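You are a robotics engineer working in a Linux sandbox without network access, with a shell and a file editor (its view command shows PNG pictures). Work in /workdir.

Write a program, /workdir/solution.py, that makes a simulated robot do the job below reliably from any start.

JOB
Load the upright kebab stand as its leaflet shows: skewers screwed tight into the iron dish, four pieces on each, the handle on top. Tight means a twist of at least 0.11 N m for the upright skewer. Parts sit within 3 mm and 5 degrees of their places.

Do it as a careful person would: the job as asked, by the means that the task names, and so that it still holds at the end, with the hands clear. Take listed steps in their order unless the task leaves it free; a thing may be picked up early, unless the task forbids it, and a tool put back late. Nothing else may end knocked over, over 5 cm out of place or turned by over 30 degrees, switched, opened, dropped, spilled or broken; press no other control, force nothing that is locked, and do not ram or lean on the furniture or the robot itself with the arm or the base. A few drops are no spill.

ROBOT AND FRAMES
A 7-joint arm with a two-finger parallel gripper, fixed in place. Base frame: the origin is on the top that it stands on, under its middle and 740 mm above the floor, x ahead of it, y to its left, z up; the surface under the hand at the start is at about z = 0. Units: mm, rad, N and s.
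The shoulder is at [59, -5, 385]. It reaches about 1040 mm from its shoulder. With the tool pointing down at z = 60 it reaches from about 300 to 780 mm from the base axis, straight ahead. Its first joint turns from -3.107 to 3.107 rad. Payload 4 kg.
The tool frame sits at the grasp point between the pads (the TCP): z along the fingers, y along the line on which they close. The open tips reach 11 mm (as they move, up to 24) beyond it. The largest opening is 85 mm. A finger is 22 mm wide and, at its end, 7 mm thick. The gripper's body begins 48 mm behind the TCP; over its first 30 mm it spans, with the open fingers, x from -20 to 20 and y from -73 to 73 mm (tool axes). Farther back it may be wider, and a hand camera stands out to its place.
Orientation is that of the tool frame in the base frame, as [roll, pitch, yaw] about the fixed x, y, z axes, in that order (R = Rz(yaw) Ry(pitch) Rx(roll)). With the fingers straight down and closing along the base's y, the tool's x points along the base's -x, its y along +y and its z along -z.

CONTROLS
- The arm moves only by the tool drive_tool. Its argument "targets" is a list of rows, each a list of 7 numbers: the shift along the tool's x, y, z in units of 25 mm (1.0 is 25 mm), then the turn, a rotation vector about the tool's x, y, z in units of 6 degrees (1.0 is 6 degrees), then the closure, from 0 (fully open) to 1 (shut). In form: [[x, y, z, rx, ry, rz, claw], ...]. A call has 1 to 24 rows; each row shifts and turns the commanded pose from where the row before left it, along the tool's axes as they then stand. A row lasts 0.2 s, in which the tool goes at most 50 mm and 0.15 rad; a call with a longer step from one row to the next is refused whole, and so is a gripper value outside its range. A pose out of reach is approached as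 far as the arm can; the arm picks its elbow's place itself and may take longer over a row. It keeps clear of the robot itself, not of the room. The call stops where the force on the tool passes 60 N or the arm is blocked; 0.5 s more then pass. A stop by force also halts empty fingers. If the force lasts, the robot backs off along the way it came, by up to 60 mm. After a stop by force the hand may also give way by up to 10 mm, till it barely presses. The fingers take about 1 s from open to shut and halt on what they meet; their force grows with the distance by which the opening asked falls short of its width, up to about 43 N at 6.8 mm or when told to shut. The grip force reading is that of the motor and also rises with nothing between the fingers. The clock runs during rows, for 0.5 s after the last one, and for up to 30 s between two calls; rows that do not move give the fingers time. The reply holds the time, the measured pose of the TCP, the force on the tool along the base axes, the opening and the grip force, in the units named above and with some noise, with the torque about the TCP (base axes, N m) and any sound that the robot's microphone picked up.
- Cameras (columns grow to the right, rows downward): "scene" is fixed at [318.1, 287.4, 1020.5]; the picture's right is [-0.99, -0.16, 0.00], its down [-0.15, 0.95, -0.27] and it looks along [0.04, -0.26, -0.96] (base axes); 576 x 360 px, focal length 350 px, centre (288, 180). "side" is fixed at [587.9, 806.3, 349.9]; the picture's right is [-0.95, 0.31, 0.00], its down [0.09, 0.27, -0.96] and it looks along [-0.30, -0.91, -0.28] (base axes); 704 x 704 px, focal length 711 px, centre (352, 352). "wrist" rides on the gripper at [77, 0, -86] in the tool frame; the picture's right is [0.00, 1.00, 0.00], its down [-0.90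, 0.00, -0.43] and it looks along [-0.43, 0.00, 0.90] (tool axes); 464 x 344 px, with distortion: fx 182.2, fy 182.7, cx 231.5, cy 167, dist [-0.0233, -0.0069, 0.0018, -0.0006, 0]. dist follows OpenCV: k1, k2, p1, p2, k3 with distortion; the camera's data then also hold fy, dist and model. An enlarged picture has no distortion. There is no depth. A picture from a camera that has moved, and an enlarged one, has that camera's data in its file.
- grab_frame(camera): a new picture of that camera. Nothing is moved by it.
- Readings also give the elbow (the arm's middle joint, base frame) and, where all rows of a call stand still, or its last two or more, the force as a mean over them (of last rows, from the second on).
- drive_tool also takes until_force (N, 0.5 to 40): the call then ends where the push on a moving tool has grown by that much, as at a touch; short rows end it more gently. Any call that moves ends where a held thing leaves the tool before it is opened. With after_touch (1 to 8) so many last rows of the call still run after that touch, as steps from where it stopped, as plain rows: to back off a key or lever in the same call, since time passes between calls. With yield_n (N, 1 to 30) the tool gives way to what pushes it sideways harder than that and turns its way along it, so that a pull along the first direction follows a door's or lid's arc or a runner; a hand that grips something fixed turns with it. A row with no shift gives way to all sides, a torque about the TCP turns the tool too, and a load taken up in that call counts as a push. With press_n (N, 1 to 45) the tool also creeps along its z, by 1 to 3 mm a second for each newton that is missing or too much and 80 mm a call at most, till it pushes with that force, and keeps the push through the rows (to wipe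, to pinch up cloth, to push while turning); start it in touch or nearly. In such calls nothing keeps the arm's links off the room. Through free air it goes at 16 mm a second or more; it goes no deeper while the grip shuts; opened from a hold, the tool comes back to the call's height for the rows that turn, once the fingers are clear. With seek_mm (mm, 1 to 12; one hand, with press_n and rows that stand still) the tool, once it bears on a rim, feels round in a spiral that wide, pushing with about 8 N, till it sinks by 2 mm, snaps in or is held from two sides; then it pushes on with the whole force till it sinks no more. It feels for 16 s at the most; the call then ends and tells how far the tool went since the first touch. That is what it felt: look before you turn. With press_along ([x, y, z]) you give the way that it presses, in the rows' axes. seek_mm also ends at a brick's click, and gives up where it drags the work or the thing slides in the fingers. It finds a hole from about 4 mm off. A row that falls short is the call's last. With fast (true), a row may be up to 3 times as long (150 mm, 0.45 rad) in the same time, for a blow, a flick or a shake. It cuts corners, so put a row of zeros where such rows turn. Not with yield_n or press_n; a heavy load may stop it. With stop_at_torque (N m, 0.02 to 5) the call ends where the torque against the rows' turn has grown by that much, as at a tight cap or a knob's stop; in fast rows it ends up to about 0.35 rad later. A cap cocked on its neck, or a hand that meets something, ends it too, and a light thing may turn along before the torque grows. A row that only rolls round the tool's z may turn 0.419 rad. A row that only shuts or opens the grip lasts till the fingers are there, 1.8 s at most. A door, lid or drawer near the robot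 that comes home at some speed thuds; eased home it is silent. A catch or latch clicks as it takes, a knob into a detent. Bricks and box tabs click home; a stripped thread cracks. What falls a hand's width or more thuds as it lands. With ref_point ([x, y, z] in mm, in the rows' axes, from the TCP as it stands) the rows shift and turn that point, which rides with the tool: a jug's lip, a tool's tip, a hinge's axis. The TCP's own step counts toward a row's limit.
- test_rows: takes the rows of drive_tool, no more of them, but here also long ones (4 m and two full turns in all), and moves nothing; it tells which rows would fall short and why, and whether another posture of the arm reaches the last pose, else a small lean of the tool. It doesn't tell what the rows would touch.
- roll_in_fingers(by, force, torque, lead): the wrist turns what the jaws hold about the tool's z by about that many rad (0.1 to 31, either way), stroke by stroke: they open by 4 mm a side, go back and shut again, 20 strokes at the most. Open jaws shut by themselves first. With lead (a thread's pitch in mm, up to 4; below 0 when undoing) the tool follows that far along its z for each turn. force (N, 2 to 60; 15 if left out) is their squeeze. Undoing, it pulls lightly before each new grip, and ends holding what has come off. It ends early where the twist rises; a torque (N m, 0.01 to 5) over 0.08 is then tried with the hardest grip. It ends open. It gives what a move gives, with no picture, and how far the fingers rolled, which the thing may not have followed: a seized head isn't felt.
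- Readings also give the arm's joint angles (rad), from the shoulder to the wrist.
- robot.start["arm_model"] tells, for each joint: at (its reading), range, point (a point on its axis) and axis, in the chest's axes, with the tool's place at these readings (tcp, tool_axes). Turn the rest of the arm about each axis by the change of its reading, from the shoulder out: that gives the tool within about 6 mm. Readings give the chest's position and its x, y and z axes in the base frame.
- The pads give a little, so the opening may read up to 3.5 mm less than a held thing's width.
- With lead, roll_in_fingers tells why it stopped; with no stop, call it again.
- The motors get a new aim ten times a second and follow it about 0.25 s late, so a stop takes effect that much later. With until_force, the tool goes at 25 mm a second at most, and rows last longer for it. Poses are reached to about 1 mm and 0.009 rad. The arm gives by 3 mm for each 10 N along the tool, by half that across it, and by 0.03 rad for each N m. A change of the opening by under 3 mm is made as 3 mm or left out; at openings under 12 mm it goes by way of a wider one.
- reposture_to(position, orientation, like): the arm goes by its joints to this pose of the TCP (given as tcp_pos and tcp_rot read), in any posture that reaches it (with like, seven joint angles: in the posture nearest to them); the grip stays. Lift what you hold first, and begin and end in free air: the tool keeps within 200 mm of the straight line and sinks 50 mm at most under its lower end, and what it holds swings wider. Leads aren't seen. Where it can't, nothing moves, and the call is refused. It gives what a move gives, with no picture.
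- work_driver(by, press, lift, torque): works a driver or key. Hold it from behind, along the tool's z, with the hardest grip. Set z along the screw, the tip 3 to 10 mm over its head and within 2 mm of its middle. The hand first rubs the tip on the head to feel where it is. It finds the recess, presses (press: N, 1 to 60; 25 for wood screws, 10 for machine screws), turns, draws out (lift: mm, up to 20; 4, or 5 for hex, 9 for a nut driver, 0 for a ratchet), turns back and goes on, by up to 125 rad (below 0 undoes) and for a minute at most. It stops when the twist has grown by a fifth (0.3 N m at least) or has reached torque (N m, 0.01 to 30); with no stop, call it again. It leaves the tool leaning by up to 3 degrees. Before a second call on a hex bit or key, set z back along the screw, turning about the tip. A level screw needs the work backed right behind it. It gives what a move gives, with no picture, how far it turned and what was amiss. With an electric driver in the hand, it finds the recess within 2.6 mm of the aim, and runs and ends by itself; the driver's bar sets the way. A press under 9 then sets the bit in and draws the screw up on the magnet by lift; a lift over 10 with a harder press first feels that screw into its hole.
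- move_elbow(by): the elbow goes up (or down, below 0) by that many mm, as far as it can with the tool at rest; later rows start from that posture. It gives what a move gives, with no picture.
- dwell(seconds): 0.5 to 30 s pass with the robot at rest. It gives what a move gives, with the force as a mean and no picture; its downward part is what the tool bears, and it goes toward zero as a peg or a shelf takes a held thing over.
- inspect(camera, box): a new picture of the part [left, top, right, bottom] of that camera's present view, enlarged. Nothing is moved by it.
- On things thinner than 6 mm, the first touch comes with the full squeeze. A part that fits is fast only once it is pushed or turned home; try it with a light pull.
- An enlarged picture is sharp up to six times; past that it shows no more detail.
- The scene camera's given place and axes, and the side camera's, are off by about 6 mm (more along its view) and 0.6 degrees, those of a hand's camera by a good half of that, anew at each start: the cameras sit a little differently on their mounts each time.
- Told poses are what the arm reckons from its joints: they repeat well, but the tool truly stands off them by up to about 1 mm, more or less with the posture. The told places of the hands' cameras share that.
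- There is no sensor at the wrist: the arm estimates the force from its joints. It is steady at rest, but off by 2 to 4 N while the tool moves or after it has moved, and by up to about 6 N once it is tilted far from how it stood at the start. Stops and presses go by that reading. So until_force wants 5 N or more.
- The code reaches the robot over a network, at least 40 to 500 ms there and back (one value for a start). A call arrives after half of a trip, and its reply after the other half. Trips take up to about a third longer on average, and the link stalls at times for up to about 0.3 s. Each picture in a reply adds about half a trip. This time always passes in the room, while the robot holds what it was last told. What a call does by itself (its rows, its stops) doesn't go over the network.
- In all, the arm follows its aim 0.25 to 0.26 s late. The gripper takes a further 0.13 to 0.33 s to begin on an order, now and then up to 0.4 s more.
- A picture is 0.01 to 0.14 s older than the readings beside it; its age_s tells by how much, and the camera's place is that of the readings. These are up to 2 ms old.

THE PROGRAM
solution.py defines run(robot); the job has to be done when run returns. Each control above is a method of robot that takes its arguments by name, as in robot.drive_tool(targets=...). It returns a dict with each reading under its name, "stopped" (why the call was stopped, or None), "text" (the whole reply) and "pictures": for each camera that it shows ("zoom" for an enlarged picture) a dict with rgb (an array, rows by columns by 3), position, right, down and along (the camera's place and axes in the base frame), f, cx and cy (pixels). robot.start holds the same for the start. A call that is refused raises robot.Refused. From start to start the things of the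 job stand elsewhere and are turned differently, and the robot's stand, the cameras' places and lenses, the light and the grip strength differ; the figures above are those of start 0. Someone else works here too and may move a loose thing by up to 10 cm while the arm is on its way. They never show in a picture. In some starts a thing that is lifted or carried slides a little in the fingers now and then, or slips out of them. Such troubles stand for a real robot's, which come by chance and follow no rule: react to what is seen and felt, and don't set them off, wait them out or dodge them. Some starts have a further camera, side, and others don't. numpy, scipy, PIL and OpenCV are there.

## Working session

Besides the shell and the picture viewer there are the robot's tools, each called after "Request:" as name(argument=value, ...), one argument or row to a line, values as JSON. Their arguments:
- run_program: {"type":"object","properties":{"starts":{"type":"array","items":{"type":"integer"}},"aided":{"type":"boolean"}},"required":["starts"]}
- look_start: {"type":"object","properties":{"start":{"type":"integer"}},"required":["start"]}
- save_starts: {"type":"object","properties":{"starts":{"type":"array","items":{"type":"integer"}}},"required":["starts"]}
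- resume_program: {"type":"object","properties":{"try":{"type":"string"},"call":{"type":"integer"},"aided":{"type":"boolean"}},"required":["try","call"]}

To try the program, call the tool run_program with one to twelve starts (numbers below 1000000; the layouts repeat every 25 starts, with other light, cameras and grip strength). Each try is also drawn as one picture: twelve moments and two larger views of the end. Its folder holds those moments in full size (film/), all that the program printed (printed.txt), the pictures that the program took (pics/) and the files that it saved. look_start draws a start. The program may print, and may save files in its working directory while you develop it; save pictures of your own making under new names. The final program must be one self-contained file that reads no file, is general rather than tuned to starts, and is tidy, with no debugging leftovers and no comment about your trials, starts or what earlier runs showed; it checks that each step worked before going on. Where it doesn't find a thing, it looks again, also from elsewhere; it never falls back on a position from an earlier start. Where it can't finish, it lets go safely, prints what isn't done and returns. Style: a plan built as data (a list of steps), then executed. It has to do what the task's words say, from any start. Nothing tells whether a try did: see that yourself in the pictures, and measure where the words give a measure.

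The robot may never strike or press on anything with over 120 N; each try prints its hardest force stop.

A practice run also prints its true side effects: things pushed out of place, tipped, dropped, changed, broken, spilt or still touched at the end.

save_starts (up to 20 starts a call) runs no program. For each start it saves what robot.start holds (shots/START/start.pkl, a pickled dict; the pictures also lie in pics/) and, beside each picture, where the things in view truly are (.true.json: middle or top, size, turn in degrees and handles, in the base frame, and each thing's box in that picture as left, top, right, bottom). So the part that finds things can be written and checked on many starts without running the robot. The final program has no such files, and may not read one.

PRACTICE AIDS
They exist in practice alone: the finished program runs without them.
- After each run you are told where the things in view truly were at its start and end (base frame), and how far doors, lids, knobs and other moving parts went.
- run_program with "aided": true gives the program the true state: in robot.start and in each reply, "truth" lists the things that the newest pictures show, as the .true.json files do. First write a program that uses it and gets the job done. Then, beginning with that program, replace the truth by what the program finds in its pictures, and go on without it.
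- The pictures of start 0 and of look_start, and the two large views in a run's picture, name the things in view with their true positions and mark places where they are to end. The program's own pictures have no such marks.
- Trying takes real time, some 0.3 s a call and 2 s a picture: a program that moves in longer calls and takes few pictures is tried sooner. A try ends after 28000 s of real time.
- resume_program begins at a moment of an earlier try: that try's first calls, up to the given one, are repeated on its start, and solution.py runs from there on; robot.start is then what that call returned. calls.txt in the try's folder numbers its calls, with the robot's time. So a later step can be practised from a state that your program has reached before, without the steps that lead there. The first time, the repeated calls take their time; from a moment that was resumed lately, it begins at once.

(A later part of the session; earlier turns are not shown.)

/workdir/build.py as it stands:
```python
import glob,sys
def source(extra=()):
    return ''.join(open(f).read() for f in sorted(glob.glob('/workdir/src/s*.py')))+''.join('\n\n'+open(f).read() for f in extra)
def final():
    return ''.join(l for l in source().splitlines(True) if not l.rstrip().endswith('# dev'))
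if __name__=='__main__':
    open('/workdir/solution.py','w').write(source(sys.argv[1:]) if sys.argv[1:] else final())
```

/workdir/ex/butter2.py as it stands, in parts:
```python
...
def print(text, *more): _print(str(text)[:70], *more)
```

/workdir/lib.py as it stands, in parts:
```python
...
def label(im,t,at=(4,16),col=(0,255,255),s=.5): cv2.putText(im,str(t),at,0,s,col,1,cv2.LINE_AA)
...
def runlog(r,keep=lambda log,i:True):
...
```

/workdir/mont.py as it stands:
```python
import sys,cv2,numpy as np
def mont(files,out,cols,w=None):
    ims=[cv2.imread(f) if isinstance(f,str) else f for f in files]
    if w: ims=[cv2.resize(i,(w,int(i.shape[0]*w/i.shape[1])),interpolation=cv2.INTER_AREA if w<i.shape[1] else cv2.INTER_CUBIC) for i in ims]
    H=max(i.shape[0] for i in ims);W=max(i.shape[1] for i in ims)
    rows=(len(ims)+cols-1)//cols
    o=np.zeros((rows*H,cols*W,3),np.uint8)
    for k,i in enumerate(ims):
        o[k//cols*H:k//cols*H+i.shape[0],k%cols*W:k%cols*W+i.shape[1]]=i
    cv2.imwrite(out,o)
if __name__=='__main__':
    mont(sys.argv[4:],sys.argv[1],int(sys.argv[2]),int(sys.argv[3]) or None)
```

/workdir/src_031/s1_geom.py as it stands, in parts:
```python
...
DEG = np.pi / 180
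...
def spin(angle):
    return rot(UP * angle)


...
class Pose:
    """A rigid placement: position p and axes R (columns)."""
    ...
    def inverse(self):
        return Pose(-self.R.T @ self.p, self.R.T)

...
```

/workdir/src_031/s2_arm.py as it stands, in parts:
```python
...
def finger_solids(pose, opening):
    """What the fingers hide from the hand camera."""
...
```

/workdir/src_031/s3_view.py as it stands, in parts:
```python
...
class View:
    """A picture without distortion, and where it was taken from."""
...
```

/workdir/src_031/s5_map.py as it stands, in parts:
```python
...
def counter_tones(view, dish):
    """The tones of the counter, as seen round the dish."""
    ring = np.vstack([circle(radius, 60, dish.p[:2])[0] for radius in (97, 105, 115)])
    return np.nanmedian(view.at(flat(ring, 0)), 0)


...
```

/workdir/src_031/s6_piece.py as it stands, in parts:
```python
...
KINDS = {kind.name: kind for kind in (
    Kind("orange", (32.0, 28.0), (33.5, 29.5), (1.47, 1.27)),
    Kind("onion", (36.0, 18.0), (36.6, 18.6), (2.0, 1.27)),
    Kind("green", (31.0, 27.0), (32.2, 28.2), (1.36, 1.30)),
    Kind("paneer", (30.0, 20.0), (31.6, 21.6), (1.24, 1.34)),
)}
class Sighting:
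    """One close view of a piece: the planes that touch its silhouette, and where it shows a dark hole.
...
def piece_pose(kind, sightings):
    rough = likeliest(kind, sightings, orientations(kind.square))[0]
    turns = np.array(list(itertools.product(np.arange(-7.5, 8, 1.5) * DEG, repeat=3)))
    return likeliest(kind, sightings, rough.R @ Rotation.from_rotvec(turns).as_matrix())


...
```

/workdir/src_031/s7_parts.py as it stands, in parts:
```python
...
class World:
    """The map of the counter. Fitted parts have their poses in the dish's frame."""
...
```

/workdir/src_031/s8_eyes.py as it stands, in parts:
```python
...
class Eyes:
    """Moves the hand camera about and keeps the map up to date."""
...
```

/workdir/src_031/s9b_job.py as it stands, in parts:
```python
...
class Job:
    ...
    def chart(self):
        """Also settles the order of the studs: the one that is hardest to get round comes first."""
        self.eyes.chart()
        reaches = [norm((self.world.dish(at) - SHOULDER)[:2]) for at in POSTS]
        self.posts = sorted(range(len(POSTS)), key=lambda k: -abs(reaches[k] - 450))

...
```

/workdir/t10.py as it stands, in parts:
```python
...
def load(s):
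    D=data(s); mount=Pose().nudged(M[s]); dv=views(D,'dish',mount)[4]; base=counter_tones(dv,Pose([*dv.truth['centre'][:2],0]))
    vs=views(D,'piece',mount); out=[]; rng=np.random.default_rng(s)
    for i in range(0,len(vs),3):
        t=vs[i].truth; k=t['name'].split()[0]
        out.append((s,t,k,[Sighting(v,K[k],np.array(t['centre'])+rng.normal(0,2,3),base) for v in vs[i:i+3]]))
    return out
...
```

Request:
run_program(
  starts=[1122,1103],
  aided=true,
)

```text
start 1122: the program ran to its end; ended at 1778 s after 838 calls; force stops 0; side effects: none; picture: runs/032_start1122/film.png
truly, at the start (base frame, mm): iron drip dish middle [522.0, 351.0, 14.0], turned 164.0 degrees; orange tikka cube middle [311.0, 420.0, 26.0], turned 144.0 degrees; orange tikka cube middle [323.0, 206.0, 26.0], turned 63.0 degrees; orange tikka cube middle [260.0, 421.0, 26.0], turned -4.0 degrees; onion chunk middle [171.0, 319.0, 21.0], turned 38.0 degrees; onion chunk middle [176.0, 390.0, 21.0], turned -152.0 degrees; onion chunk middle [205.0, 464.0, 9.0], turned -129.0 degrees; green tikka cube middle [134.0, 457.0, 14.0], turned -18.0 degrees; green tikka cube middle [284.0, 104.0, 14.0], turned 43.0 degrees; green tikka cube middle [406.0, 96.0, 14.0], turned -11.0 degrees; paneer cube middle [453.0, 132.0, 10.0], turned -97.0 degrees; paneer cube middle [221.0, 111.0, 10.0], turned -156.0 degrees; paneer cube middle [378.0, 420.0, 22.0], turned -165.0 degrees; three-armed handle middle [860.0, 363.0, 16.0], turned -18.0 degrees; upright skewer middle [726.0, 151.0, 80.0], turned 14.0 degrees; upright skewer middle [708.0, 219.0, 80.0], turned 14.0 degrees
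truly, at the end (base frame, mm): iron drip dish middle [519.0, 350.0, 14.0], turned 160.0 degrees; orange tikka cube middle [502.0, 306.0, 48.0], turned 70.0 degrees; orange tikka cube middle [565.0, 359.0, 48.0], turned 8.0 degrees; orange tikka cube middle [489.0, 386.0, 48.0], turned 128.0 degrees; onion chunk middle [566.0, 359.0, 71.0], turned 50.0 degrees; onion chunk middle [489.0, 387.0, 71.0], turned 73.0 degrees; onion chunk middle [503.0, 307.0, 71.0], turned 110.0 degrees; green tikka cube middle [566.0, 359.0, 94.0], turned -79.0 degrees; green tikka cube middle [489.0, 386.0, 94.0], turned 130.0 degrees; green tikka cube middle [503.0, 305.0, 94.0], turned 160.0 degrees; paneer cube middle [503.0, 307.0, 117.0], turned 58.0 degrees; paneer cube middle [488.0, 386.0, 117.0], turned -51.0 degrees; paneer cube middle [565.0, 358.0, 117.0], turned -171.0 degrees; three-armed handle middle [531.0, 353.0, 148.0], turned -80.0 degrees; upright skewer middle [565.0, 358.0, 84.0], turned 24.0 degrees; upright skewer middle [489.0, 386.0, 84.0], turned 143.0 degrees
The kebab stand is loaded.
real 1262 cpu 56

start 1103: the program ran to its end; ended at 1698 s after 962 calls; force stops 0; side effects: none; picture: runs/032_start1103/film.png
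truly, at the start (base frame, mm): iron drip dish middle [325.0, 232.0, 14.0], turned -87.0 degrees; orange tikka cube middle [141.0, 477.0, 14.0], turned -116.0 degrees; orange tikka cube middle [490.0, 570.0, 14.0], turned 77.0 degrees; orange tikka cube middle [112.0, 560.0, 14.0], turned 77.0 degrees; onion chunk middle [156.0, 340.0, 9.0], turned -111.0 degrees; onion chunk middle [279.0, 598.0, 14.0], turned -2.0 degrees; onion chunk middle [281.0, 472.0, 21.0], turned -174.0 degrees; green tikka cube middle [176.0, 570.0, 26.0], turned 41.0 degrees; green tikka cube middle [337.0, 522.0, 26.0], turned 116.0 degrees; green tikka cube middle [356.0, 600.0, 16.0], turned -84.0 degrees; paneer cube middle [212.0, 407.0, 22.0], turned -41.0 degrees; paneer cube middle [418.0, 607.0, 10.0], turned 128.0 degrees; paneer cube middle [293.0, 381.0, 22.0], turned -29.0 degrees; three-armed handle middle [346.0, -85.0, 16.0], turned 24.0 degrees; upright skewer middle [222.0, 32.0, 80.0], turned -77.0 degrees; upright skewer middle [290.0, 48.0, 80.0], turned -77.0 degrees
truly, at the end (base frame, mm): iron drip dish middle [323.0, 222.0, 14.0], turned -91.0 degrees; orange tikka cube middle [298.0, 181.0, 48.0], turned 60.0 degrees; orange tikka cube middle [300.0, 262.0, 48.0], turned 118.0 degrees; orange tikka cube middle [370.0, 221.0, 48.0], turned -3.0 degrees; onion chunk middle [300.0, 263.0, 71.0], turned 104.0 degrees; onion chunk middle [370.0, 222.0, 71.0], turned -46.0 degrees; onion chunk middle [299.0, 182.0, 71.0], turned 60.0 degrees; green tikka cube middle [370.0, 222.0, 94.0], turned -2.0 degrees; green tikka cube middle [299.0, 181.0, 94.0], turned 58.0 degrees; green tikka cube middle [300.0, 263.0, 94.0], turned 118.0 degrees; paneer cube middle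 [300.0, 263.0, 117.0], turned 29.0 degrees; paneer cube middle [369.0, 221.0, 117.0], turned 89.0 degrees; paneer cube middle [299.0, 181.0, 117.0], turned -121.0 degrees; three-armed handle middle [317.0, 233.0, 148.0], turned 29.0 degrees; upright skewer middle [370.0, 221.0, 84.0], turned -75.0 degrees; upright skewer middle [300.0, 263.0, 84.0], turned 40.0 degrees
thread the orange piece on skewer 3: the part has slipped out of the fingers
thread the orange piece on skewer 3: the orange piece has shifted in the fingers
thread the paneer piece on skewer 3: the part has slipped out of the fingers
The kebab stand is loaded.
real 1202 cpu 61
```

```bash
cd /workdir; d=runs/032_start1122; sed -n 1,5p $d/log.txt | cut -c1-420; n=$(grep -n "STEP thread the paneer piece on skewer 1" $d/log.txt | head -1 | cut -d: -f1); tail -n +$n $d/log.txt | cut -c1-120; cat lib.py | sed -n 1,34p; ls runs/031_start1122/pics | grep json | head -24 | tr '\n' ' '; cat runs/031_start1122/pics/007_zoom.json | head -c 700
```

```text
0 STEP find the dish, the leaflet, the rack and the slate 0.00
1 STEP calibrate the hand camera on the dish 30.50
2 calibrate 0.86 [521.92 351.06  -0.  ] 13.29 [-0.01 -0.36  0.59] [-0.37 -0.    0.44]
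3 STEP map the loose parts 72.50
4 chart 0.82 None 12 [('or', 314, 418), ('or', 321, 204), ('or', 261, 420), ('on', 207, 463), ('on', 173, 320), ('on', 179, 390), ('gr', 139, 457), ('gr', 281, 105), ('gr', 404, 95), ('pa', 388, 422), ('pa', 219, 110), ('pa', 454, 128)]
207 STEP thread the paneer piece on skewer 1 1471.30
208 piece paneer [1162, 1255, 1234] 0.30 [377.67 420.16  22.35] 3.35
209 choose paneer (7, 0, 42.0) 
210 take paneer 28.80 5.10 [-0.22 -0.21 -0.71]
211 stand 0.81 [-0.43  0.92  0.13] 0.09
212 slip paneer [-0.25  0.25  0.  ] 0.94 
213 thread [0. 0. 0.] 108.81 [-0.2  0.  -0.6] 28.80
214 release 1.81
215 height paneer 1054.68 1.00
216 STEP square the paneer piece on skewer 1 1528.60
217 choose paneer (4, 0, 42.0) 
218 stand 0.92 [0.12 0.27 0.35] -0.08
219 square paneer 28.80 5.20 [-1.27 -0.51  1.26]
220 STEP thread the paneer piece on skewer 2 1545.30
221 piece paneer [993, 984, 958] 0.06 [220.87 110.82   9.8 ] 1.50
222 choose paneer (24, 12, 42.0) 
223 take paneer 28.80 5.10 [-0.2  -0.35  0.46]
224 stand 0.86 [-0.21 -0.99 -0.01] 0.16
225 slip paneer [-0.24 -0.25  0.05] 0.96 
226 thread [0. 0. 0.] 108.62 [-1.6  0.  -0.1] 28.80
227 release 1.62
228 height paneer 1060.25 0.37
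229 STEP square the paneer piece on skewer 2 1597.20
230 choose paneer (3, 0, 42.0) 
231 stand 0.85 [-0.52 -0.48  0.1 ] -0.31
232 square paneer 28.80 5.10 [-0.53  0.34  1.48]
233 STEP thread the paneer piece on skewer 3 1617.10
234 piece paneer [960, 976, 1005] 0.05 [453.07 132.09   9.75] 1.50
235 choose paneer (9, 0, 42.0) 
236 take paneer 28.80 4.30 [-0.33 -0.37 -0.11]
237 stand 0.83 [ 1.21  0.54 -0.2 ] 0.21
238 slip paneer [0. 0. 0.] 0.91 
239 thread [0. 0. 0.] 109.66 [-1.7 -0.9 -0.7] 28.80
240 release 0.46
241 height paneer 986.03 0.44
242 STEP square the paneer piece on skewer 3 1675.80
243 choose paneer (4, 0, 42.0) 
244 stand 0.87 [-0.26 -0.15 -0.22] -0.34
245 square paneer 28.80 5.30 [-2.3   0.55  0.12]
246 STEP put the handle on 1695.10
247 handle 0.75 [855.8  351.7    0.46] [-1.6   2.6   0.46] 0.05 [855.62 352.34  26.23]
248 choose handle (34, -30, 44.0) 
249 take handle 25.20 24.70 [ 0.49 -0.78 -0.33]
250 stand 0.62 [0.4  1.52 0.13] -0.58
251 held handle 0.77 [ 0.25  0.09 -0.04] [ 0.17 -0.19  0.15]
252 pins 133.16 [-1.6 -1.7  1.4]
253 handle on 0.77 [-0.86 -0.53  0.  ] 0.16
254 STEP take the hand away 1774.40
import sys,pickle,json,glob,time,os
sys.path.insert(0,'/workdir')
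from build import source
open('/tmp/_sol.py','w').write(source())
exec(compile(source(),'/tmp/_sol.py','exec'))
from mont import mont
np.set_printoptions(precision=2,suppress=True,linewidth=170)
def start(s):
    st=pickle.load(open(f'/workdir/shots/{s}/start.pkl','rb'))
    tr={}
    for c in ('scene','wrist','side'):
        f=f'/workdir/shots/{s}/pics/000_{c}.true.json'
        if os.path.exists(f):
            for t in json.load(open(f))['things']: tr[(t['name'],tuple(t['centre']))]=t
    return st,list(tr.values())
def bgr(v): return np.ascontiguousarray(v.rgb[...,::-1])
def dots(im,px,col=(0,255,255),r=1,k=1):
    for p in np.asarray(px).reshape(-1,2):
        if np.all(np.abs(p)<1e4): cv2.circle(im,tuple(np.round(((p+.5)*k-.5)*16).astype(int).tolist()),int(r*16),col,-1,cv2.LINE_AA,4)
def label(im,t,at=(4,16),col=(0,255,255),s=.5): cv2.putText(im,str(t),at,0,s,col,1,cv2.LINE_AA)
STARTS=sorted(int(d) for d in os.listdir('/workdir/shots'))
DATA={int(d.split('start')[1]):d for d in sorted(glob.glob('/workdir/runs/01[34]_start*'))}
def data(s): return pickle.load(open(DATA[s]+'/data.pkl','rb'))
def views(D,tag,mount=Pose()):
    out=[]
    for e in D['log']:
        if e['tag']==tag:
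            v=View(e['pic'],mount); v.hand=Pose(e['p'],e['R']); v.blinds=finger_solids(v.hand,e['w']); v.truth=e['truth']; v.w=e['w']; v.q=e['q']; out.append(v)
    return out

def overlay(model,pose,v,k=2,im=None,col=(0,0,255)):
    im=cv2.resize(bgr(v),None,fx=k,fy=k,interpolation=cv2.INTER_CUBIC) if im is None else im
    pts,n=outline(model,pose,v,6); dots(im,v.project(pose(pts)),col,.9,k); return im

000_scene.json 000_side.json 000_wrist.json 003_scene.json 007_zoom.json 008_scene.json 012_zoom.json 013_scene.json 018_zoom.json 019_scene.json 024_zoom.json 025_zoom.json 030_zoom.json 034_zoom.json 038_zoom.json 042_zoom.json 046_zoom.json 050_zoom.json 054_zoom.json 058_zoom.json 062_zoom.json 065_zoom.json 069_zoom.json 081_zoom.json {"position": [425.3, 267.2, 484.1], "right": [0.5883, -0.8087, 0.0004], "down": [-0.7944, -0.5777, 0.1878], "along": [-0.1516, -0.1108, -0.9822], "f": 147.1, "cx": 227.3, "cy": 169.7, "age_s": 0.047}
```

```bash
cd /workdir; cat src/s3_view.py; sed -n 1,67p src/s5_map.py
```

```text
# --------------------------------------------------------------------------
# Pictures
# --------------------------------------------------------------------------


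def sample(image, pixels):
    """The image at these pixel places (..., 2); NaN outside it."""
    flat = np.asarray(pixels, np.float32).reshape(-1, 2)
    padded = np.resize(flat, (len(flat) // 1024 + 1, 1024, 2))
    values = cv2.remap(image, padded, None, cv2.INTER_LINEAR, borderValue=(np.nan,) * 4)
    return values.reshape(-1, *image.shape[2:])[:len(flat)].reshape(pixels.shape[:-1] + image.shape[2:])


def blur(image, sigma):
    return cv2.GaussianBlur(image, (0, 0), sigma)


def slopes(image):
    """The change per pixel along the columns and the rows."""
    return np.stack([cv2.Sobel(image, cv2.CV_32F, 1, 0, scale=0.125),
                     cv2.Sobel(image, cv2.CV_32F, 0, 1, scale=0.125)], -1)


def softened(vectors, half):
    """The vectors with their lengths eased toward one; a length of `half` gives 0.7."""
    return np.nan_to_num(vectors / np.sqrt((vectors ** 2).sum(-1, keepdims=True) + half ** 2))


def doubled(vectors):
    """The vectors with their angles doubled, so that opposite ones agree."""
    x, y = vectors[..., 0], vectors[..., 1]
    return np.stack([x * x - y * y, 2 * x * y], -1)


def tones(rgb):
    """Brightness, red against green, and yellow against blue, all as logarithms."""
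    r, g, b = np.moveaxis(np.log(rgb + np.float32(12)), -1, 0)
    return np.stack([0.3 * r + 0.55 * g + 0.15 * b, r - g, (r + g) / 2 - b], -1)


class View:
    """A picture without distortion, and where it was taken from."""

    def __init__(self, picture, mount=Pose(), told=None):
        self.rgb = picture["rgb"]
        self.smooth = blur(self.rgb.astype(np.float32), 0.7)
        self.tones = tones(self.smooth)
        self.blinds = []
        self.told = told or Pose(picture["position"], Rotation.from_matrix(
            np.column_stack([picture["right"], picture["down"], picture["along"]])).as_matrix())
        self.focal = picture["f"]
        self.centre = np.array([picture["cx"], picture["cy"]]) - 0.5
        self.seat(mount)

    def seat(self, mount):
        self.mount, self.pose = mount, self.told @ mount

    def project(self, points):
        q = self.pose.local(points)
        return q[..., :2] / np.maximum(q[..., 2:], 1.0) * self.focal + self.centre

    def at(self, points):
        return sample(self.tones, self.project(points))

    def rays(self, pixels):
        flat = (np.asarray(pixels, float) - self.centre) / self.focal
        return unit(np.concatenate([flat, np.ones_like(flat[..., :1])], -1) @ self.pose.R.T)

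    def onto(self, pixels, z):
        rays = self.rays(pixels)
        return self.pose.p + rays * (z - self.pose.p[2]) / rays[..., 2:]

    def scale(self, point):
        """Pixels per millimetre at this point."""
        return self.focal / self.pose.local(point)[2]


class Chart:
    """A view redrawn from straight above, true to scale at one height."""

    def __init__(self, view, centre, reach, cell):
        self.view, self.cell = view, cell
        steps = np.arange(-int(reach / cell), int(reach / cell) + 1) * cell
        self.points = np.stack([*np.meshgrid(steps, steps), np.zeros((len(steps),) * 2)], -1) + centre
        source = blur(view.tones, max(0.3, 0.4 * cell * view.focal / norm(view.pose.p - centre)))
        self.tones = sample(source, view.project(self.points))

    def edges(self, weights, half):
        """Where this mix of the tones rises, and which way."""
        return softened(slopes(blur(self.tones @ np.float32(weights), 0.9)) / self.cell, half)

    def match(self, field, outline, turns, least, signed=True):
        """Scores and poses at which the outline (points and normals) lies on the field's edges, the best first."""
        points, normals = outline
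        half = int(np.linalg.norm(points, axis=1).max() / self.cell) + 2
        field = np.pad(field if signed else doubled(field), ((half, half), (half, half), (0, 0))).astype(np.float32)
        found = []
        for turn in turns:
            R = spin(turn)[:2, :2]
            cells = np.round(points @ R.T / self.cell).astype(int) + half
            pattern = np.zeros((2 * half + 1, 2 * half + 1, 2), np.float32)
            np.add.at(pattern, (cells[:, 1], cells[:, 0]), normals @ R.T if signed else doubled(normals @ R.T))
            scores = cv2.matchTemplate(field, pattern, cv2.TM_CCORR) / len(points)
            found += [(score, Pose(at_height(point, 0), spin(turn))) for score, point in self.peaks(scores, least, 5)]
        return sorted(found, key=lambda match: -match[0])

    def peaks(self, scores, least, size):
        top = (scores == cv2.dilate(scores, np.ones((size, size)))) & (scores > least)
        return sorted(zip(scores[top].tolist(), self.points[top]), key=lambda peak: -peak[0])


def flat(points, z):
    return np.column_stack([points, np.full(len(points), z)])


def circle(radius, count=48, centre=(0, 0)):
    """Points round a circle, and their outward normals."""
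    angles = np.arange(count) * 2 * np.pi / count
    normals = np.column_stack([np.cos(angles), np.sin(angles)])
    return normals * radius + centre, normals


def polygon(corners, spacing, closed=True):
    """Points along the sides between counter-clockwise corners, and their outward normals."""
    corners = np.array(corners, float)
    points, normals = [], []
    for a, b in zip(corners if closed else corners[:-1], np.roll(corners, -1, 0)):
        count = max(1, round(norm(b - a) / spacing))
        points.append(a + (np.arange(count)[:, None] + 0.5) / count * (b - a))
        normals.append(np.tile(unit([b[1] - a[1], a[0] - b[0]]), (count, 1)))
    return np.vstack(points), np.vstack(normals)


def rectangle(size, spacing):
    return polygon(np.array([[-1, -1], [1, -1], [1, 1], [-1, 1]]) * size[:2] / 2, spacing)


class Cameras:
    """Takes the pictures. `mount` is how the hand camera truly sits against its told place."""

    def __init__(self, robot, arm):
        self.robot, self.arm = robot, arm
        self.lens = robot.start["pictures"]["wrist"]
        self.on_hand = arm.pose.inverse() @ View(self.lens).told
        self.mount = Pose()

    def scene(self):
        return View(self.robot.grab_frame(camera="scene")["pictures"]["scene"])

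    def wide(self):
        height, width = self.lens["rgb"].shape[:2]
        return self.enlarged([0, 0, width, height])

    def close(self, points, margin):
        """A picture from the hand that shows these points with a margin in millimetres."""
        q = (self.arm.pose @ self.on_hand @ self.mount).local(np.atleast_2d(points))
        pixels = q[:, :2] / q[:, 2:] * self.lens["f"] + [self.lens["cx"], self.lens["cy"]]
        spread = margin * self.lens["f"] * np.linalg.norm(q, axis=1, keepdims=True) / q[:, 2:] ** 2
        low, high = (pixels - spread).min(0), (pixels + spread).max(0)
        full = np.array(self.lens["rgb"].shape[1::-1])
        size = full * np.clip(((high - low) / full).max(), 1 / 6, 1)
        corner = np.clip((low + high - size) / 2, 0, full - size)
        return self.enlarged(np.round([*corner, *(corner + size)]).astype(int).tolist())

    def enlarged(self, box):
        picture = self.robot.inspect(camera="wrist", box=box)["pictures"]["zoom"]
        view = View(picture, self.mount, self.arm.pose @ self.on_hand)
        view.raw, view.hand, view.w = picture, self.arm.pose, self.arm.opening  # dev
        view.blinds = finger_solids(self.arm.pose, self.arm.opening)
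        return view


# --------------------------------------------------------------------------
# The rough map: what a wide picture tells
# --------------------------------------------------------------------------

SLATE_SIZE = np.array([264.0, 211.0, 12.0])
RACK_SIZE = np.array([210.0, 68.0, 14.0])
RACK_PITCH = 70.0
LEAFLET_WIDTH, LEAFLET_HEIGHT, LEAFLET_LEAN = 420.0, 305.0, 30.5 * DEG
LID_RADIUS = 126.0
WORK_REACH = 950.0
WHITE = np.log(255 + 12)

# Least and greatest tones of each colour, against those of the counter.
COLOURS = {
    "orange": ((-3, 0.40, 0.30), (3, 3, 3)),
    "onion": ((-3, 0.11, -3), (3, 3, 0.10)),
    "green": ((-3, -3, 0.24), (3, -0.04, 3)),
    "paneer": ((0.10, -0.03, 0.07), (3, 0.14, 0.36)),
    "cream": ((-3, -0.03, 0.065), (3, 0.14, 0.40)),
    "knob": ((-3, 0.14, 0.15), (0.0, 0.45, 0.62)),
    "plain": ((-3, -0.09, -0.12), (0.25, 0.09, 0.12)),
}


def likeness(relative_tones, colour):
    """From 0 to 1, how well each pixel has the colour."""
    low, high = COLOURS[colour]
    inside = np.minimum(relative_tones - np.float32(low), np.float32(high) - relative_tones)
    return np.nan_to_num(np.clip(inside / np.float32([0.16, 0.06, 0.08]) + 0.5, 0, 1).min(-1))


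def counter_tones(view, dish):
    """The tones of the counter, as seen round the dish."""
    ring = np.vstack([circle(radius, 60, dish.p[:2])[0] for radius in (97, 105, 115)])
    return np.nanmedian(view.at(flat(ring, 0)), 0)


def ring_mean(image, cell, inner, outer):
    steps = np.arange(-int(outer / cell), int(outer / cell) + 1) * cell
    radii = np.hypot(*np.meshgrid(steps, steps))
    kernel = ((radii >= inner) & (radii <= outer)).astype(np.float32)
    return cv2.filter2D(image, -1, kernel / kernel.sum(), borderType=cv2.BORDER_CONSTANT)


def spot_dish(view):
    chart = Chart(view, at_height(SHOULDER, 15), WORK_REACH, 3.0)
    for _, pose in chart.match(chart.edges([1, 0, 0], 0.02), circle(86, 90), [0.0], 0.7):
        inside, outside = (view.at(pose(flat(circle(radius)[0], 10)))[:, 0] for radius in (70, 102))
        if np.mean(inside < outside - 0.2) > 0.6:
            return pose
    return None


def spot_slate(view, dish):
    chart = Chart(view, at_height(dish.p, SLATE_SIZE[2] / 2), 550, 5.0)
    found = chart.match(chart.edges([1, 0, 0], 0.012), rectangle(SLATE_SIZE, 6), np.arange(0, 180, 1.5) * DEG, 0.6)
    return next((pose for _, pose in found if norm((pose.p - SHOULDER)[:2]) > 200), None)


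def spot_rack(view, dish):
    chart = Chart(view, at_height(dish.p, RACK_SIZE[2] / 2), 500, 4.0)
    found = chart.match(chart.edges([0, 0, -1], 0.015), rectangle(RACK_SIZE, 6), np.arange(0, 180, 2) * DEG, 0.65)
    return found[0][1] if found else None
```

```bash
cd /workdir; d=runs/031_start1122; awk '$2>1330 && $2<1900' $d/calls.txt | awk '{printf "%s:%s:%s ", $1,$2,substr($4,1,4)}' | fold -w 4000; cat > t38.py <<'E'
from lib import *
d='runs/031_start1122/pics/'
fs=sorted(glob.glob(d+'*_zoom.json'),key=lambda f:int(f.split('/')[-1].split('_')[0]))
calls={int(l.split()[0]):float(l.split()[1]) for l in open('runs/031_start1122/calls.txt')}
ims=[]
for f in fs:
    n=int(f.split('/')[-1].split('_')[0])
    if 1330<calls[n]<1900:
        im=cv2.imread(f[:-4]+'png'); im=cv2.resize(im,(232,172),interpolation=cv2.INTER_AREA); label(im,f'{n} {calls[n]:.0f}'); ims.append(im)
print(len(ims)); mont(ims[:36],'v/a.png',6)
E
python t38.py
```

```text
612:1331.8:repo 613:1334.4:test 614:1337.8:driv 615:1338.3:insp 616:1339.0:insp 617:1339.9:test 618:1345.4:driv 619:1346.0:insp 620:1346.8:test 621:1352.3:driv 622:1352.7:insp 623:1374.1:driv 624:1378.2:repo 625:1378.6:test 626:1381.2:driv 627:1381.6:insp 628:1382.4:insp 629:1383.2:test 630:1389.0:driv 631:1389.5:insp 632:1390.3:test 633:1395.8:driv 634:1396.3:insp 635:1418.1:driv 636:1422.3:repo 637:1422.8:test 638:1425.2:driv 639:1425.7:insp 640:1426.4:insp 641:1427.2:test 642:1432.7:driv 643:1433.2:insp 644:1434.0:test 645:1439.6:driv 646:1440.1:insp 647:1461.6:driv 648:1465.6:repo 649:1466.0:test 650:1468.6:driv 651:1469.0:insp 652:1469.8:insp 653:1470.6:test 654:1476.3:driv 655:1476.8:insp 656:1477.7:test 657:1483.3:driv 658:1483.8:insp 659:1504.7:driv 660:1508.8:repo 661:1509.3:test 662:1511.7:driv 663:1512.1:insp 664:1512.8:insp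 665:1513.6:test 666:1519.2:driv 667:1519.6:insp 668:1520.5:test 669:1526.3:driv 670:1526.8:insp 671:1548.2:driv 672:1552.4:repo 673:1553.0:test 674:1556.0:driv 675:1556.5:insp 676:1557.2:insp 677:1558.0:test 678:1563.6:driv 679:1564.1:insp 680:1565.0:test 681:1570.5:driv 682:1571.0:insp 683:1574.7:driv 684:1579.2:repo 685:1579.7:test 686:1585.3:driv 687:1585.7:insp 688:1586.7:test 689:1591.6:driv 690:1592.0:insp 691:1592.7:insp 692:1596.5:driv 693:1600.4:repo 694:1600.9:test 695:1605.8:driv 696:1606.3:insp 697:1607.1:test 698:1612.7:driv 699:1613.1:insp 700:1634.5:driv 701:1638.7:repo 702:1639.2:test 703:1641.6:driv 704:1642.0:insp 705:1642.7:insp 706:1643.5:test 707:1649.1:driv 708:1649.5:insp 709:1650.3:test 710:1655.9:driv 711:1656.3:insp 712:1678.0:driv 713:1682.1:repo 714:1682.6:test 715:1685.1:driv 716:1685.6:insp 717:1686.3:insp 718:1687.2:test 719:1692.9:driv 720:1693.3:insp 721:1694.1:test 722:1699.7:driv 723:1700.2:insp 724:1721.5:driv 725:1725.6:repo 726:1726.1:test 727:1728.4:driv 728:1728.9:insp 729:1729.6:insp 730:1730.5:test 731:1736.0:driv 732:1736.4:insp 733:1737.3:test 734:1743.0:driv 735:1743.4:insp 736:1765.5:driv 737:1769.7:repo 738:1770.2:test 739:1773.1:driv 740:1773.5:insp 741:1774.2:insp 742:1775.0:test 743:1780.8:driv 744:1781.2:insp 745:1782.1:test 746:1787.7:driv 747:1788.1:insp 748:1809.3:driv 749:1813.5:repo 750:1814.0:test 751:1816.3:driv 752:1816.7:insp 753:1817.4:insp 754:1818.2:test 755:1823.8:driv 756:1824.2:insp 757:1825.1:test 758:1830.9:driv 759:1831.3:insp 760:1835.4:driv 761:1837.8:driv 762:1842.1:repo 763:1842.6:test 764:1847.6:driv 765:1848.0:insp 766:1849.0:test 767:1854.5:driv 768:1855.0:insp 769:1855.7:insp 770:1858.8:driv 771:1862.6:repo 772:1863.0:test 773:1868.0:driv 774:1868.5:insp 775:1869.3:test 776:1875.1:driv 777:1875.6:insp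 778:1897.5:driv Traceback (most recent call last):
  File "/workdir/t38.py", line 8, in <module>
    if 1330<calls[n]<1900:
            ~~~~~^^^
KeyError: 1069
```

View /workdir/v/a.png

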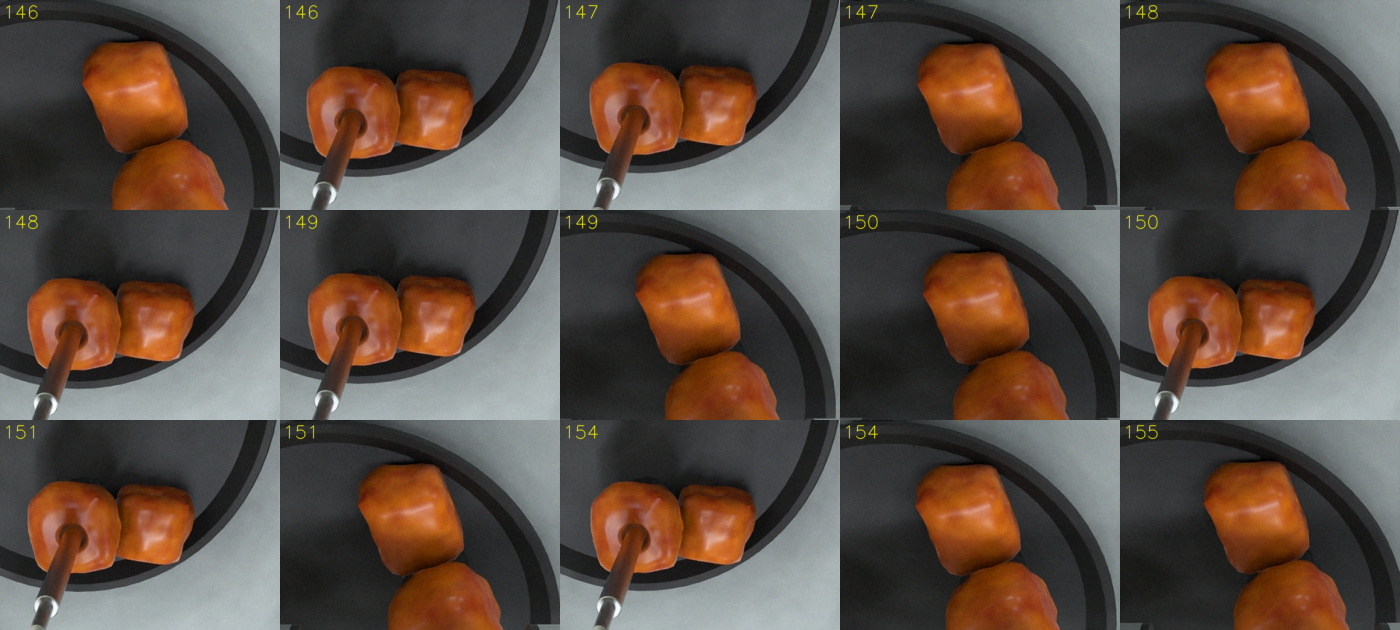

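```bash
cd /workdir; sed -i 's/if 1330<calls\[n\]<1900/if 1330<calls.get(n,0)<1900/' t38.py; sed -i 's/mont(ims\[:36\],/mont(ims[:6]+ims[18:36],/' t38.py; python t38.py
```

```text
49
```

View /workdir/v/a.png

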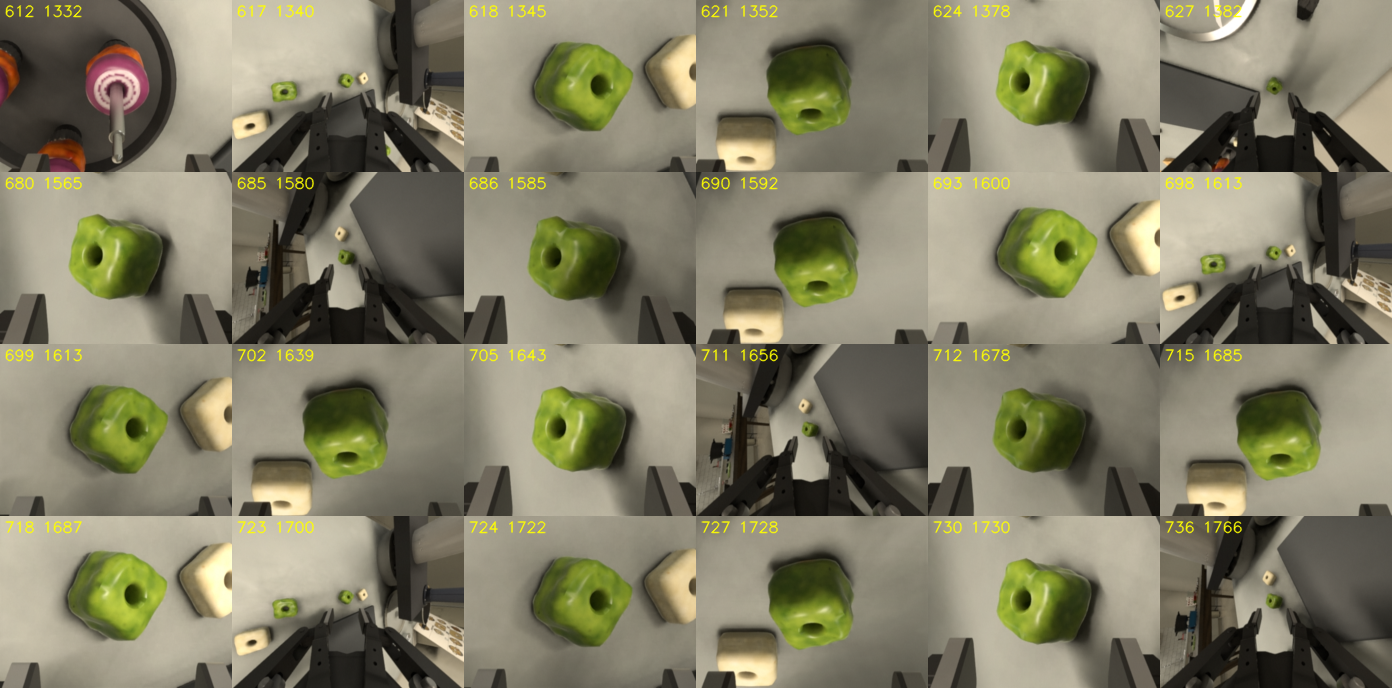

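```bash
cd /workdir; cat > t39.py <<'E'
from lib import *
d='runs/031_start1122/pics/'
def pic(n):
    j=json.load(open(d+n+'.json')); j['rgb']=cv2.imread(d+n+'.png')[...,::-1].copy(); return j
L=runlog('032_start1122',lambda log,i:i<5); cal=L['log'][2]['views'][0]
on_hand=cal.hand.inverse()@cal.told; mount=cal.mount
def hv(n,m=Pose(),w=85):
    v=View(pic(n),m); v.hand=v.told@on_hand.inverse(); v.blinds=finger_solids(v.hand,w); return v
if __name__=='__main__':
    over=[View(pic('003_scene'))]
    for a,b in (('007','008'),('012','013'),('018','019')): over+=[hv(a+'_zoom'),View(pic(b+'_scene'))]
    class C:
        def __init__(s): s.mount=mount; s.q=['050','054','058']
        def wide(s): return hv(s.q.pop(0)+'_zoom',mount)
    E=Eyes.__new__(Eyes); E.world=W=World(); E.cameras=C(); E.overviews=over; E.scene_mount=Pose(); E.mirages=[];E.rejected=[]
    W.dish=Pose([521.9,351.1,0],spin(13.29*DEG))
    E.hand_tones=np.nanmedian([counter_tones(hv(n,mount),W.dish) for n in ('025_zoom','030_zoom')],0)
    E.looks=lambda *a:range(3)
    import builtins
    note=lambda *a:print(a[0],*a[2:])
    E.chart()
    for k in ('dish','leaflet','rack','slate','lid'):
        p=getattr(W,k); print(k,p and (p.p,p.yaw/DEG))
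    pickle.dump((E.hand_tones,{k:getattr(W,k) and (getattr(W,k).p,getattr(W,k).R) for k in ('dish','leaflet','rack','slate','lid')}),open('/tmp/w.pkl','wb'))
    for e in L['log']:
        pass
E
python t39.py; python - <<'E'
import pickle
L=pickle.load(open('/workdir/runs/032_start1122/log.pkl','rb'))
for e in L['log']:
    if e['tag']=='choose':
        print({k:v and v[0].round() for k,v in e['values'][-1][0]['fixed'].items()}); break
E
sed -n 91,120p src/s5_map.py
```

```text
{'dish': array([522., 351.,  -0.]), 'leaflet': array([612., 461.,   0.]), 'rack': array([706., 219.,   0.]), 'slate': array([275., 294.,   0.]), 'lid': None}
        inside, outside = (view.at(face(flat(border + step * outward, 0))) - base for step in (-13, 12))
        usual = np.median(np.nan_to_num(inside), 0)
        printed = np.mean(view.at(face(flat(sheet, 0)))[:, 0] < base[0] + usual[0] - 0.4)
        score = np.mean(np.clip(np.nan_to_num((inside - outside) @ paper) / 0.15, -1, 1))
        if -450 < pose.local(dish.p)[1] < -80 and usual[1] < 0.12 and 0.08 < printed < 0.4 and score > best[0]:
            best = (score, pose)
    return best[1]


def spot_blobs(view, base, colour, centre, reach, radius=16.0):
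    """Scores and places of the patches of this colour that stand alone on a plain ground, the best first."""
    chart = Chart(view, centre, reach, 2.0)
    relative = chart.tones - base

    def around(image, inner, outer):
        return ring_mean(np.nan_to_num(image), chart.cell, inner * radius, outer * radius)

    def patches(like):
        return blur(around(like, 0.35, 1) - around(like, 1.5, 1.9), 1.5)

    score = patches(likeness(relative, colour))
    if colour == "paneer":
        # Glare bleaches paneer. It then shows as a white patch, or on a white counter by its hole alone.
        light = chart.tones[..., 0]
        white = np.clip((light - WHITE) / 0.06 + 2.0, 0, 1)
        hole = np.clip((around(light, 0.4, 0.7) - around(light, 0, 0.15)) / 0.6, 0, 1) * around(white, 0.4, 0.8) ** 2
        hole = blur(cv2.dilate(hole, np.ones((3, 3))), 1.5)
        score = np.max([score, patches(white) * (0.5 + 0.7 * hole), 0.42 * hole], 0)
        score *= np.clip(1 - 4 * around(likeness(relative, "onion") * (1 - white), 0, 1.3), 0, 1)
    return chart.peaks(score * around(likeness(relative, "plain"), 1.6, 2.1), 0.1, int(radius))Traceback (most recent call last):
  File "/workdir/t39.py", line 21, in <module>
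    E.chart()
    ~~~~~~~^^
  File "/tmp/_sol.py", line 1533, in chart
    note("chart", views, support, world.lid and world.slate.local(world.lid.p), len(world.loose) - 3, [(p.name[:2], *p.pose.p[:2].round().astype(int).tolist()) for p in world.loose[3:]])  # dev
    ^^^^
NameError: name 'note' is not defined. Did you mean: 'None'?
```

```bash
cd /workdir; sed -i 's/^    note=lambda/    Eyes.chart.__globals__["note"]=lambda/' t39.py; python t39.py 2>&1 | cut -c1-500
```

```text
chart 0.8203219724079919 None 12 [('or', 322, 205), ('or', 315, 416), ('or', 260, 420), ('on', 174, 321), ('on', 208, 464), ('on', 180, 391), ('gr', 139, 456), ('gr', 282, 106), ('gr', 405, 96), ('pa', 389, 423), ('pa', 220, 109), ('pa', 456, 129)]
dish (array([521.9, 351.1,   0. ]), 13.290000000000001)
leaflet (array([611.9, 461.1,   0. ]), -1.5000000000000226)
rack (array([709.9, 211.1,   0. ]), 104.0)
slate (array([275.69, 293.1 ,   0.  ]), 88.96129114183587)
lid None
```

```bash
cd /workdir; cat > t40.py <<'E'
from t39 import *
fs=sorted(glob.glob(d+'*_zoom.json'),key=lambda f:int(f.split('/')[-1].split('_')[0]))
out=[]
for f in fs:
    n=int(f.split('/')[-1].split('_')[0])
    if n<500: continue
    j=json.load(open(f)); 
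    if j['f']<200: out.append(f'{n}:W'); continue
    p=np.array(j['position']); a=np.array(j['along']); R=np.column_stack([j['right'],j['down'],j['along']])
    im=cv2.imread(f[:-4]+'png'); h,w=im.shape[:2]
    r=R@[(w/2-j['cx'])/j['f'],(h/2-j['cy'])/j['f'],1]
    q=p+r*(14-p[2])/r[2]; out.append(f'{n}:{q[0]:.0f},{q[1]:.0f}')
print(' '.join(out[:110]))
print(' '.join(out[-30:]))
E
python t40.py | fold -w 4000
```

```text
503:306,410 507:503,374 513:497,311 517:534,362 526:W 527:174,321 530:171,317 533:168,321 539:171,314 543:507,331 550:569,337 554:W 555:178,391 560:175,387 563:173,391 569:175,383 573:526,385 580:487,408 585:W 586:207,459 589:207,465 592:202,462 600:207,466 604:523,380 612:493,325 617:W 618:284,103 621:289,104 624:285,105 627:W 628:130,456 634:133,456 637:132,454 643:135,457 647:508,349 653:537,352 657:496,347 667:W 668:404,94 673:W 674:284,103 677:287,104 680:284,105 685:W 686:285,108 690:287,107 693:284,105 698:W 699:284,103 702:288,104 705:285,106 711:W 712:285,108 715:288,107 718:284,106 723:W 724:284,103 727:287,104 730:284,105 736:W 737:285,108 740:287,106 743:285,105 748:529,357 751:W 752:285,108 757:287,106 760:284,105 766:W 767:284,103 770:287,104 773:284,105 778:W 779:285,108 782:287,107 785:284,105 791:W 792:284,103 795:287,104 798:284,106 803:W 804:285,108 807:288,106 810:284,106 816:W 817:284,103 820:287,103 823:284,105 829:529,357 832:W 833:284,103 838:288,104 841:284,105 846:W 847:285,108 851:288,106 854:284,105 859:W 860:283,103 863:287,104 866:284,105 871:W 872:285,108 875:287,106 878:284,106 884:W 885:283,103 888:288,104 891:284,105 896:W
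1050:W 1051:285,107 1054:288,107 1057:285,106 1062:530,357 1065:W 1066:284,103 1069:287,104 1072:285,105 1078:W 1079:285,108 1082:288,106 1085:283,105 1090:W 1091:284,103 1094:287,104 1097:284,105 1102:W 1103:285,108 1106:288,106 1109:284,105 1114:W 1115:283,103 1119:288,104 1122:284,105 1127:W 1128:285,108 1131:288,107 1134:284,106 1139:529,358
```

```bash
cd /workdir; cat src/s6_piece.py; cat > t41.py <<'E'
from t39 import *
tn,fx=pickle.load(open('/tmp/w.pkl','rb'))
for ns,at in ((('618','621','624'),[282,106,14]),(('674','677','680'),[284,104,14]),(('668',),[405,96,14])):
    S=[Sighting(hv(n+'_zoom',mount,48),KINDS['green'],np.array(at,float),tn,30,[]) for n in ns]
    print([round(s.area) for s in S])
    if len(S)>1:
        p,m=piece_pose(KINDS['green'],S); print(p.p,p.tilt/DEG,p.yaw/DEG,m)
mont([cv2.imread(d+n+'_zoom.png') for n in ('617','667','668')],'v/a.png',3)
E
python t41.py
```

```text
# --------------------------------------------------------------------------
# Measuring a piece of food from its silhouettes and its hole
# --------------------------------------------------------------------------


class Kind:
    """A rounded block with a hole along z.

    Its lumps make it look larger than it is to the touch; the powers of its
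    corners and edges run from 1 (sharp) to 2 (round).
    """

    def __init__(self, name, size, looks, powers):
        self.name, (self.width, self.height) = name, size
        self.looks, self.powers = looks, powers
        self.square = powers[0] < 2

    def extent(self, directions):
        """How far the block reaches from its middle along these directions."""
        n, (width, height), (p, q) = np.abs(directions), self.looks, self.powers
        level = width / 2 * (n[..., 0] ** p + n[..., 1] ** p) ** (1 / p)
        return (level ** q + (height / 2 * n[..., 2]) ** q) ** (1 / q)


KINDS = {kind.name: kind for kind in (
    Kind("orange", (32.0, 28.0), (33.5, 29.5), (1.47, 1.27)),
    Kind("onion", (36.0, 18.0), (36.6, 18.6), (2.0, 1.27)),
    Kind("green", (31.0, 27.0), (32.2, 28.2), (1.36, 1.30)),
    Kind("paneer", (30.0, 20.0), (31.6, 21.6), (1.24, 1.34)),
)}


class Sighting:
    """One close view of a piece: the planes that touch its silhouette, and where it shows a dark hole.

    It is looked for within the reach of a point; `screens` are the middles of pieces that may hide a part of it.
    """

    def __init__(self, view, kind, near, base, reach, screens=()):
        self.view, self.normals = view, np.zeros((0, 3))
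        scale = view.scale(near)
        rays = view.rays(np.moveaxis(np.indices(view.rgb.shape[1::-1]), 0, -1).swapaxes(0, 1))
        radii, *others = (np.linalg.norm(np.cross(rays, point - view.pose.p), axis=-1) for point in (near, *screens))
        open_by = np.min([np.full(radii.shape, np.inf), *others], 0) - 21
        relative = blur(view.tones, 0.25 * scale) - base
        like = likeness(relative, kind.name)
        if kind.name == "paneer":
            light = relative[..., 0] + base[0]
            bright = light > min(np.percentile(light[(radii > 28) & (radii < 36)], 70) + 0.2, WHITE - 0.025)
            yellow = relative[..., 2] > 0.5 * np.percentile(relative[radii < 12][:, 2], 60)
            like = np.maximum(likeness(relative, "cream") * yellow, bright & (radii < 20))
        disc = cv2.getStructuringElement(cv2.MORPH_ELLIPSE, (int(1.2 * scale) * 2 + 1,) * 2)
        mask = ndimage.binary_fill_holes((like > 0.5) & (radii < reach) & (open_by > 0)).astype(np.uint8)
        labels = cv2.connectedComponents(cv2.morphologyEx(mask, cv2.MORPH_OPEN, disc))[1]
        inner = labels[(radii < 15) & (labels > 0)]
        self.area = 0.0
        if len(inner) == 0:
            return
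        hull = cv2.convexHull(cv2.findNonZero((labels == np.bincount(inner).argmax()).astype(np.uint8)))
        self.area = cv2.contourArea(hull) / scale ** 2
        outward = circle(1, 36)[1]
        corners = hull[(hull[:, 0] @ outward.T).argmax(0), 0]
        shown = open_by[corners[:, 1], corners[:, 0]] > 1.5
        outward, touch = outward[shown], (corners + 0.5 * outward)[shown]
        self.normals = unit(np.cross(view.rays(touch - outward @ [[0, 1], [-1, 0]] * 20), view.rays(touch)))
        self.normals *= np.sign((self.normals * (view.rays(touch + outward) - view.rays(touch))).sum(1))[:, None]
        self.hull = hull  # dev
        moments = cv2.moments(hull)
        self.middle = np.array([moments["m10"], moments["m01"]]) / moments["m00"]
        inside = cv2.fillConvexPoly(np.zeros(mask.shape, np.float32), hull, 1.0)
        light = np.log(view.smooth.max(-1) + 12)
        cover = ring_mean(inside, 1 / scale, 5.5, 8)
        around = ring_mean(light * inside, 1 / scale, 5.5, 8) / np.maximum(cover, 0.01)
        dip = around - ring_mean(light, 1 / scale, 0, 3.2)
        self.dip = (dip * (cover > 0.8) * inside).astype(np.float32)


@functools.lru_cache(maxsize=None)
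def orientations(square):
    """Rotations that cover the ways in which a piece can lie."""
    found = []
    for tilt in np.arange(0, 91, 7.5) * DEG:
        count = max(1, round(48 * np.sin(tilt)))
        for way, turn in itertools.product(np.arange(count) * 2 * np.pi / count, range(0, 90 if square else 1, 6)):
            found.append(rot(heading(way) * tilt) @ spin(turn * DEG))
    return np.array(found)


def likeliest(kind, sightings, axes):
    """Of these orientations, the pose that suits the sightings best, and its misfit."""
    normals = np.vstack([s.normals for s in sightings])
    wanted = np.concatenate([s.normals @ s.view.pose.p for s in sightings]) - kind.extent(normals @ axes)
    weights = np.ones_like(wanted)
    for _ in range(4):
        weighted = weights[:, None] * normals.T
        centres = np.linalg.solve(weighted @ normals, weighted @ wanted[..., None])[..., 0]
        misses = wanted - centres @ normals.T
        weights = 1 / (1 + misses ** 2)
    misfit = np.log1p(misses ** 2).mean(1)
    evidence = np.zeros(len(axes))
    for s in sightings:
        facing = (axes[:, :, 2] * unit(s.view.pose.p - centres)).sum(1)
        mouths = centres + axes[:, :, 2] * np.sign(facing)[:, None] * (kind.looks[1] / 2 - 0.5)
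        dips = np.maximum(np.nan_to_num(sample(s.dip, s.view.project(mouths))), 0) / max(s.dip.max(), 0.8)
        trust = np.clip((np.abs(facing) - 0.4) / 0.3, 0, 1)
        evidence += dips * np.clip(np.abs(facing) / 0.4, 0, 1) - 0.25 * trust
    best = np.argmin(misfit - evidence / len(sightings))
    return Pose(centres[best], axes[best]), misfit[best]


def piece_pose(kind, sightings):
    rough = likeliest(kind, sightings, orientations(kind.square))[0]
    turns = np.array(list(itertools.product(np.arange(-7.5, 8, 1.5) * DEG, repeat=3)))
    return likeliest(kind, sightings, rough.R @ Rotation.from_rotvec(turns).as_matrix())


def hole_shift(before, after, mouth):
    """How far a held piece's top has moved between two views, along the tool's axes, and how alike it looks.

    Each view comes with the tool's pose; `mouth` is the pose of the hole's mouth in the tool's frame.
    """
    steps = np.arange(-20, 20.1, 0.25)
    grid = mouth.p + np.stack(np.meshgrid(steps, steps), -1) @ [unit(np.cross([0, 1, 0], mouth.axis)), [0, 1, 0]]
    charts = []
    for view, tool in (before, after):
        light = np.nan_to_num(sample(np.log(view.smooth.max(-1) + 12), view.project(tool(grid))))
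        charts.append(blur(light, 1.5) - blur(light, 12))
    scores = cv2.matchTemplate(charts[1], charts[0][44:-44, 44:-44], cv2.TM_CCOEFF_NORMED)
    row, column = np.unravel_index(scores.argmax(), scores.shape)
    return grid[row + 36, column + 36] - mouth.p, float(scores.max())
[1130, 1106, 1061]
[283.9  103.59  14.48] 7.296257453022691 45.1245320261317 0.3581435645301312
[1126, 1090, 1064]
[283.95 103.56  14.39] 5.797772134779068 45.09359939775237 0.3274775940375817
[1044]
```

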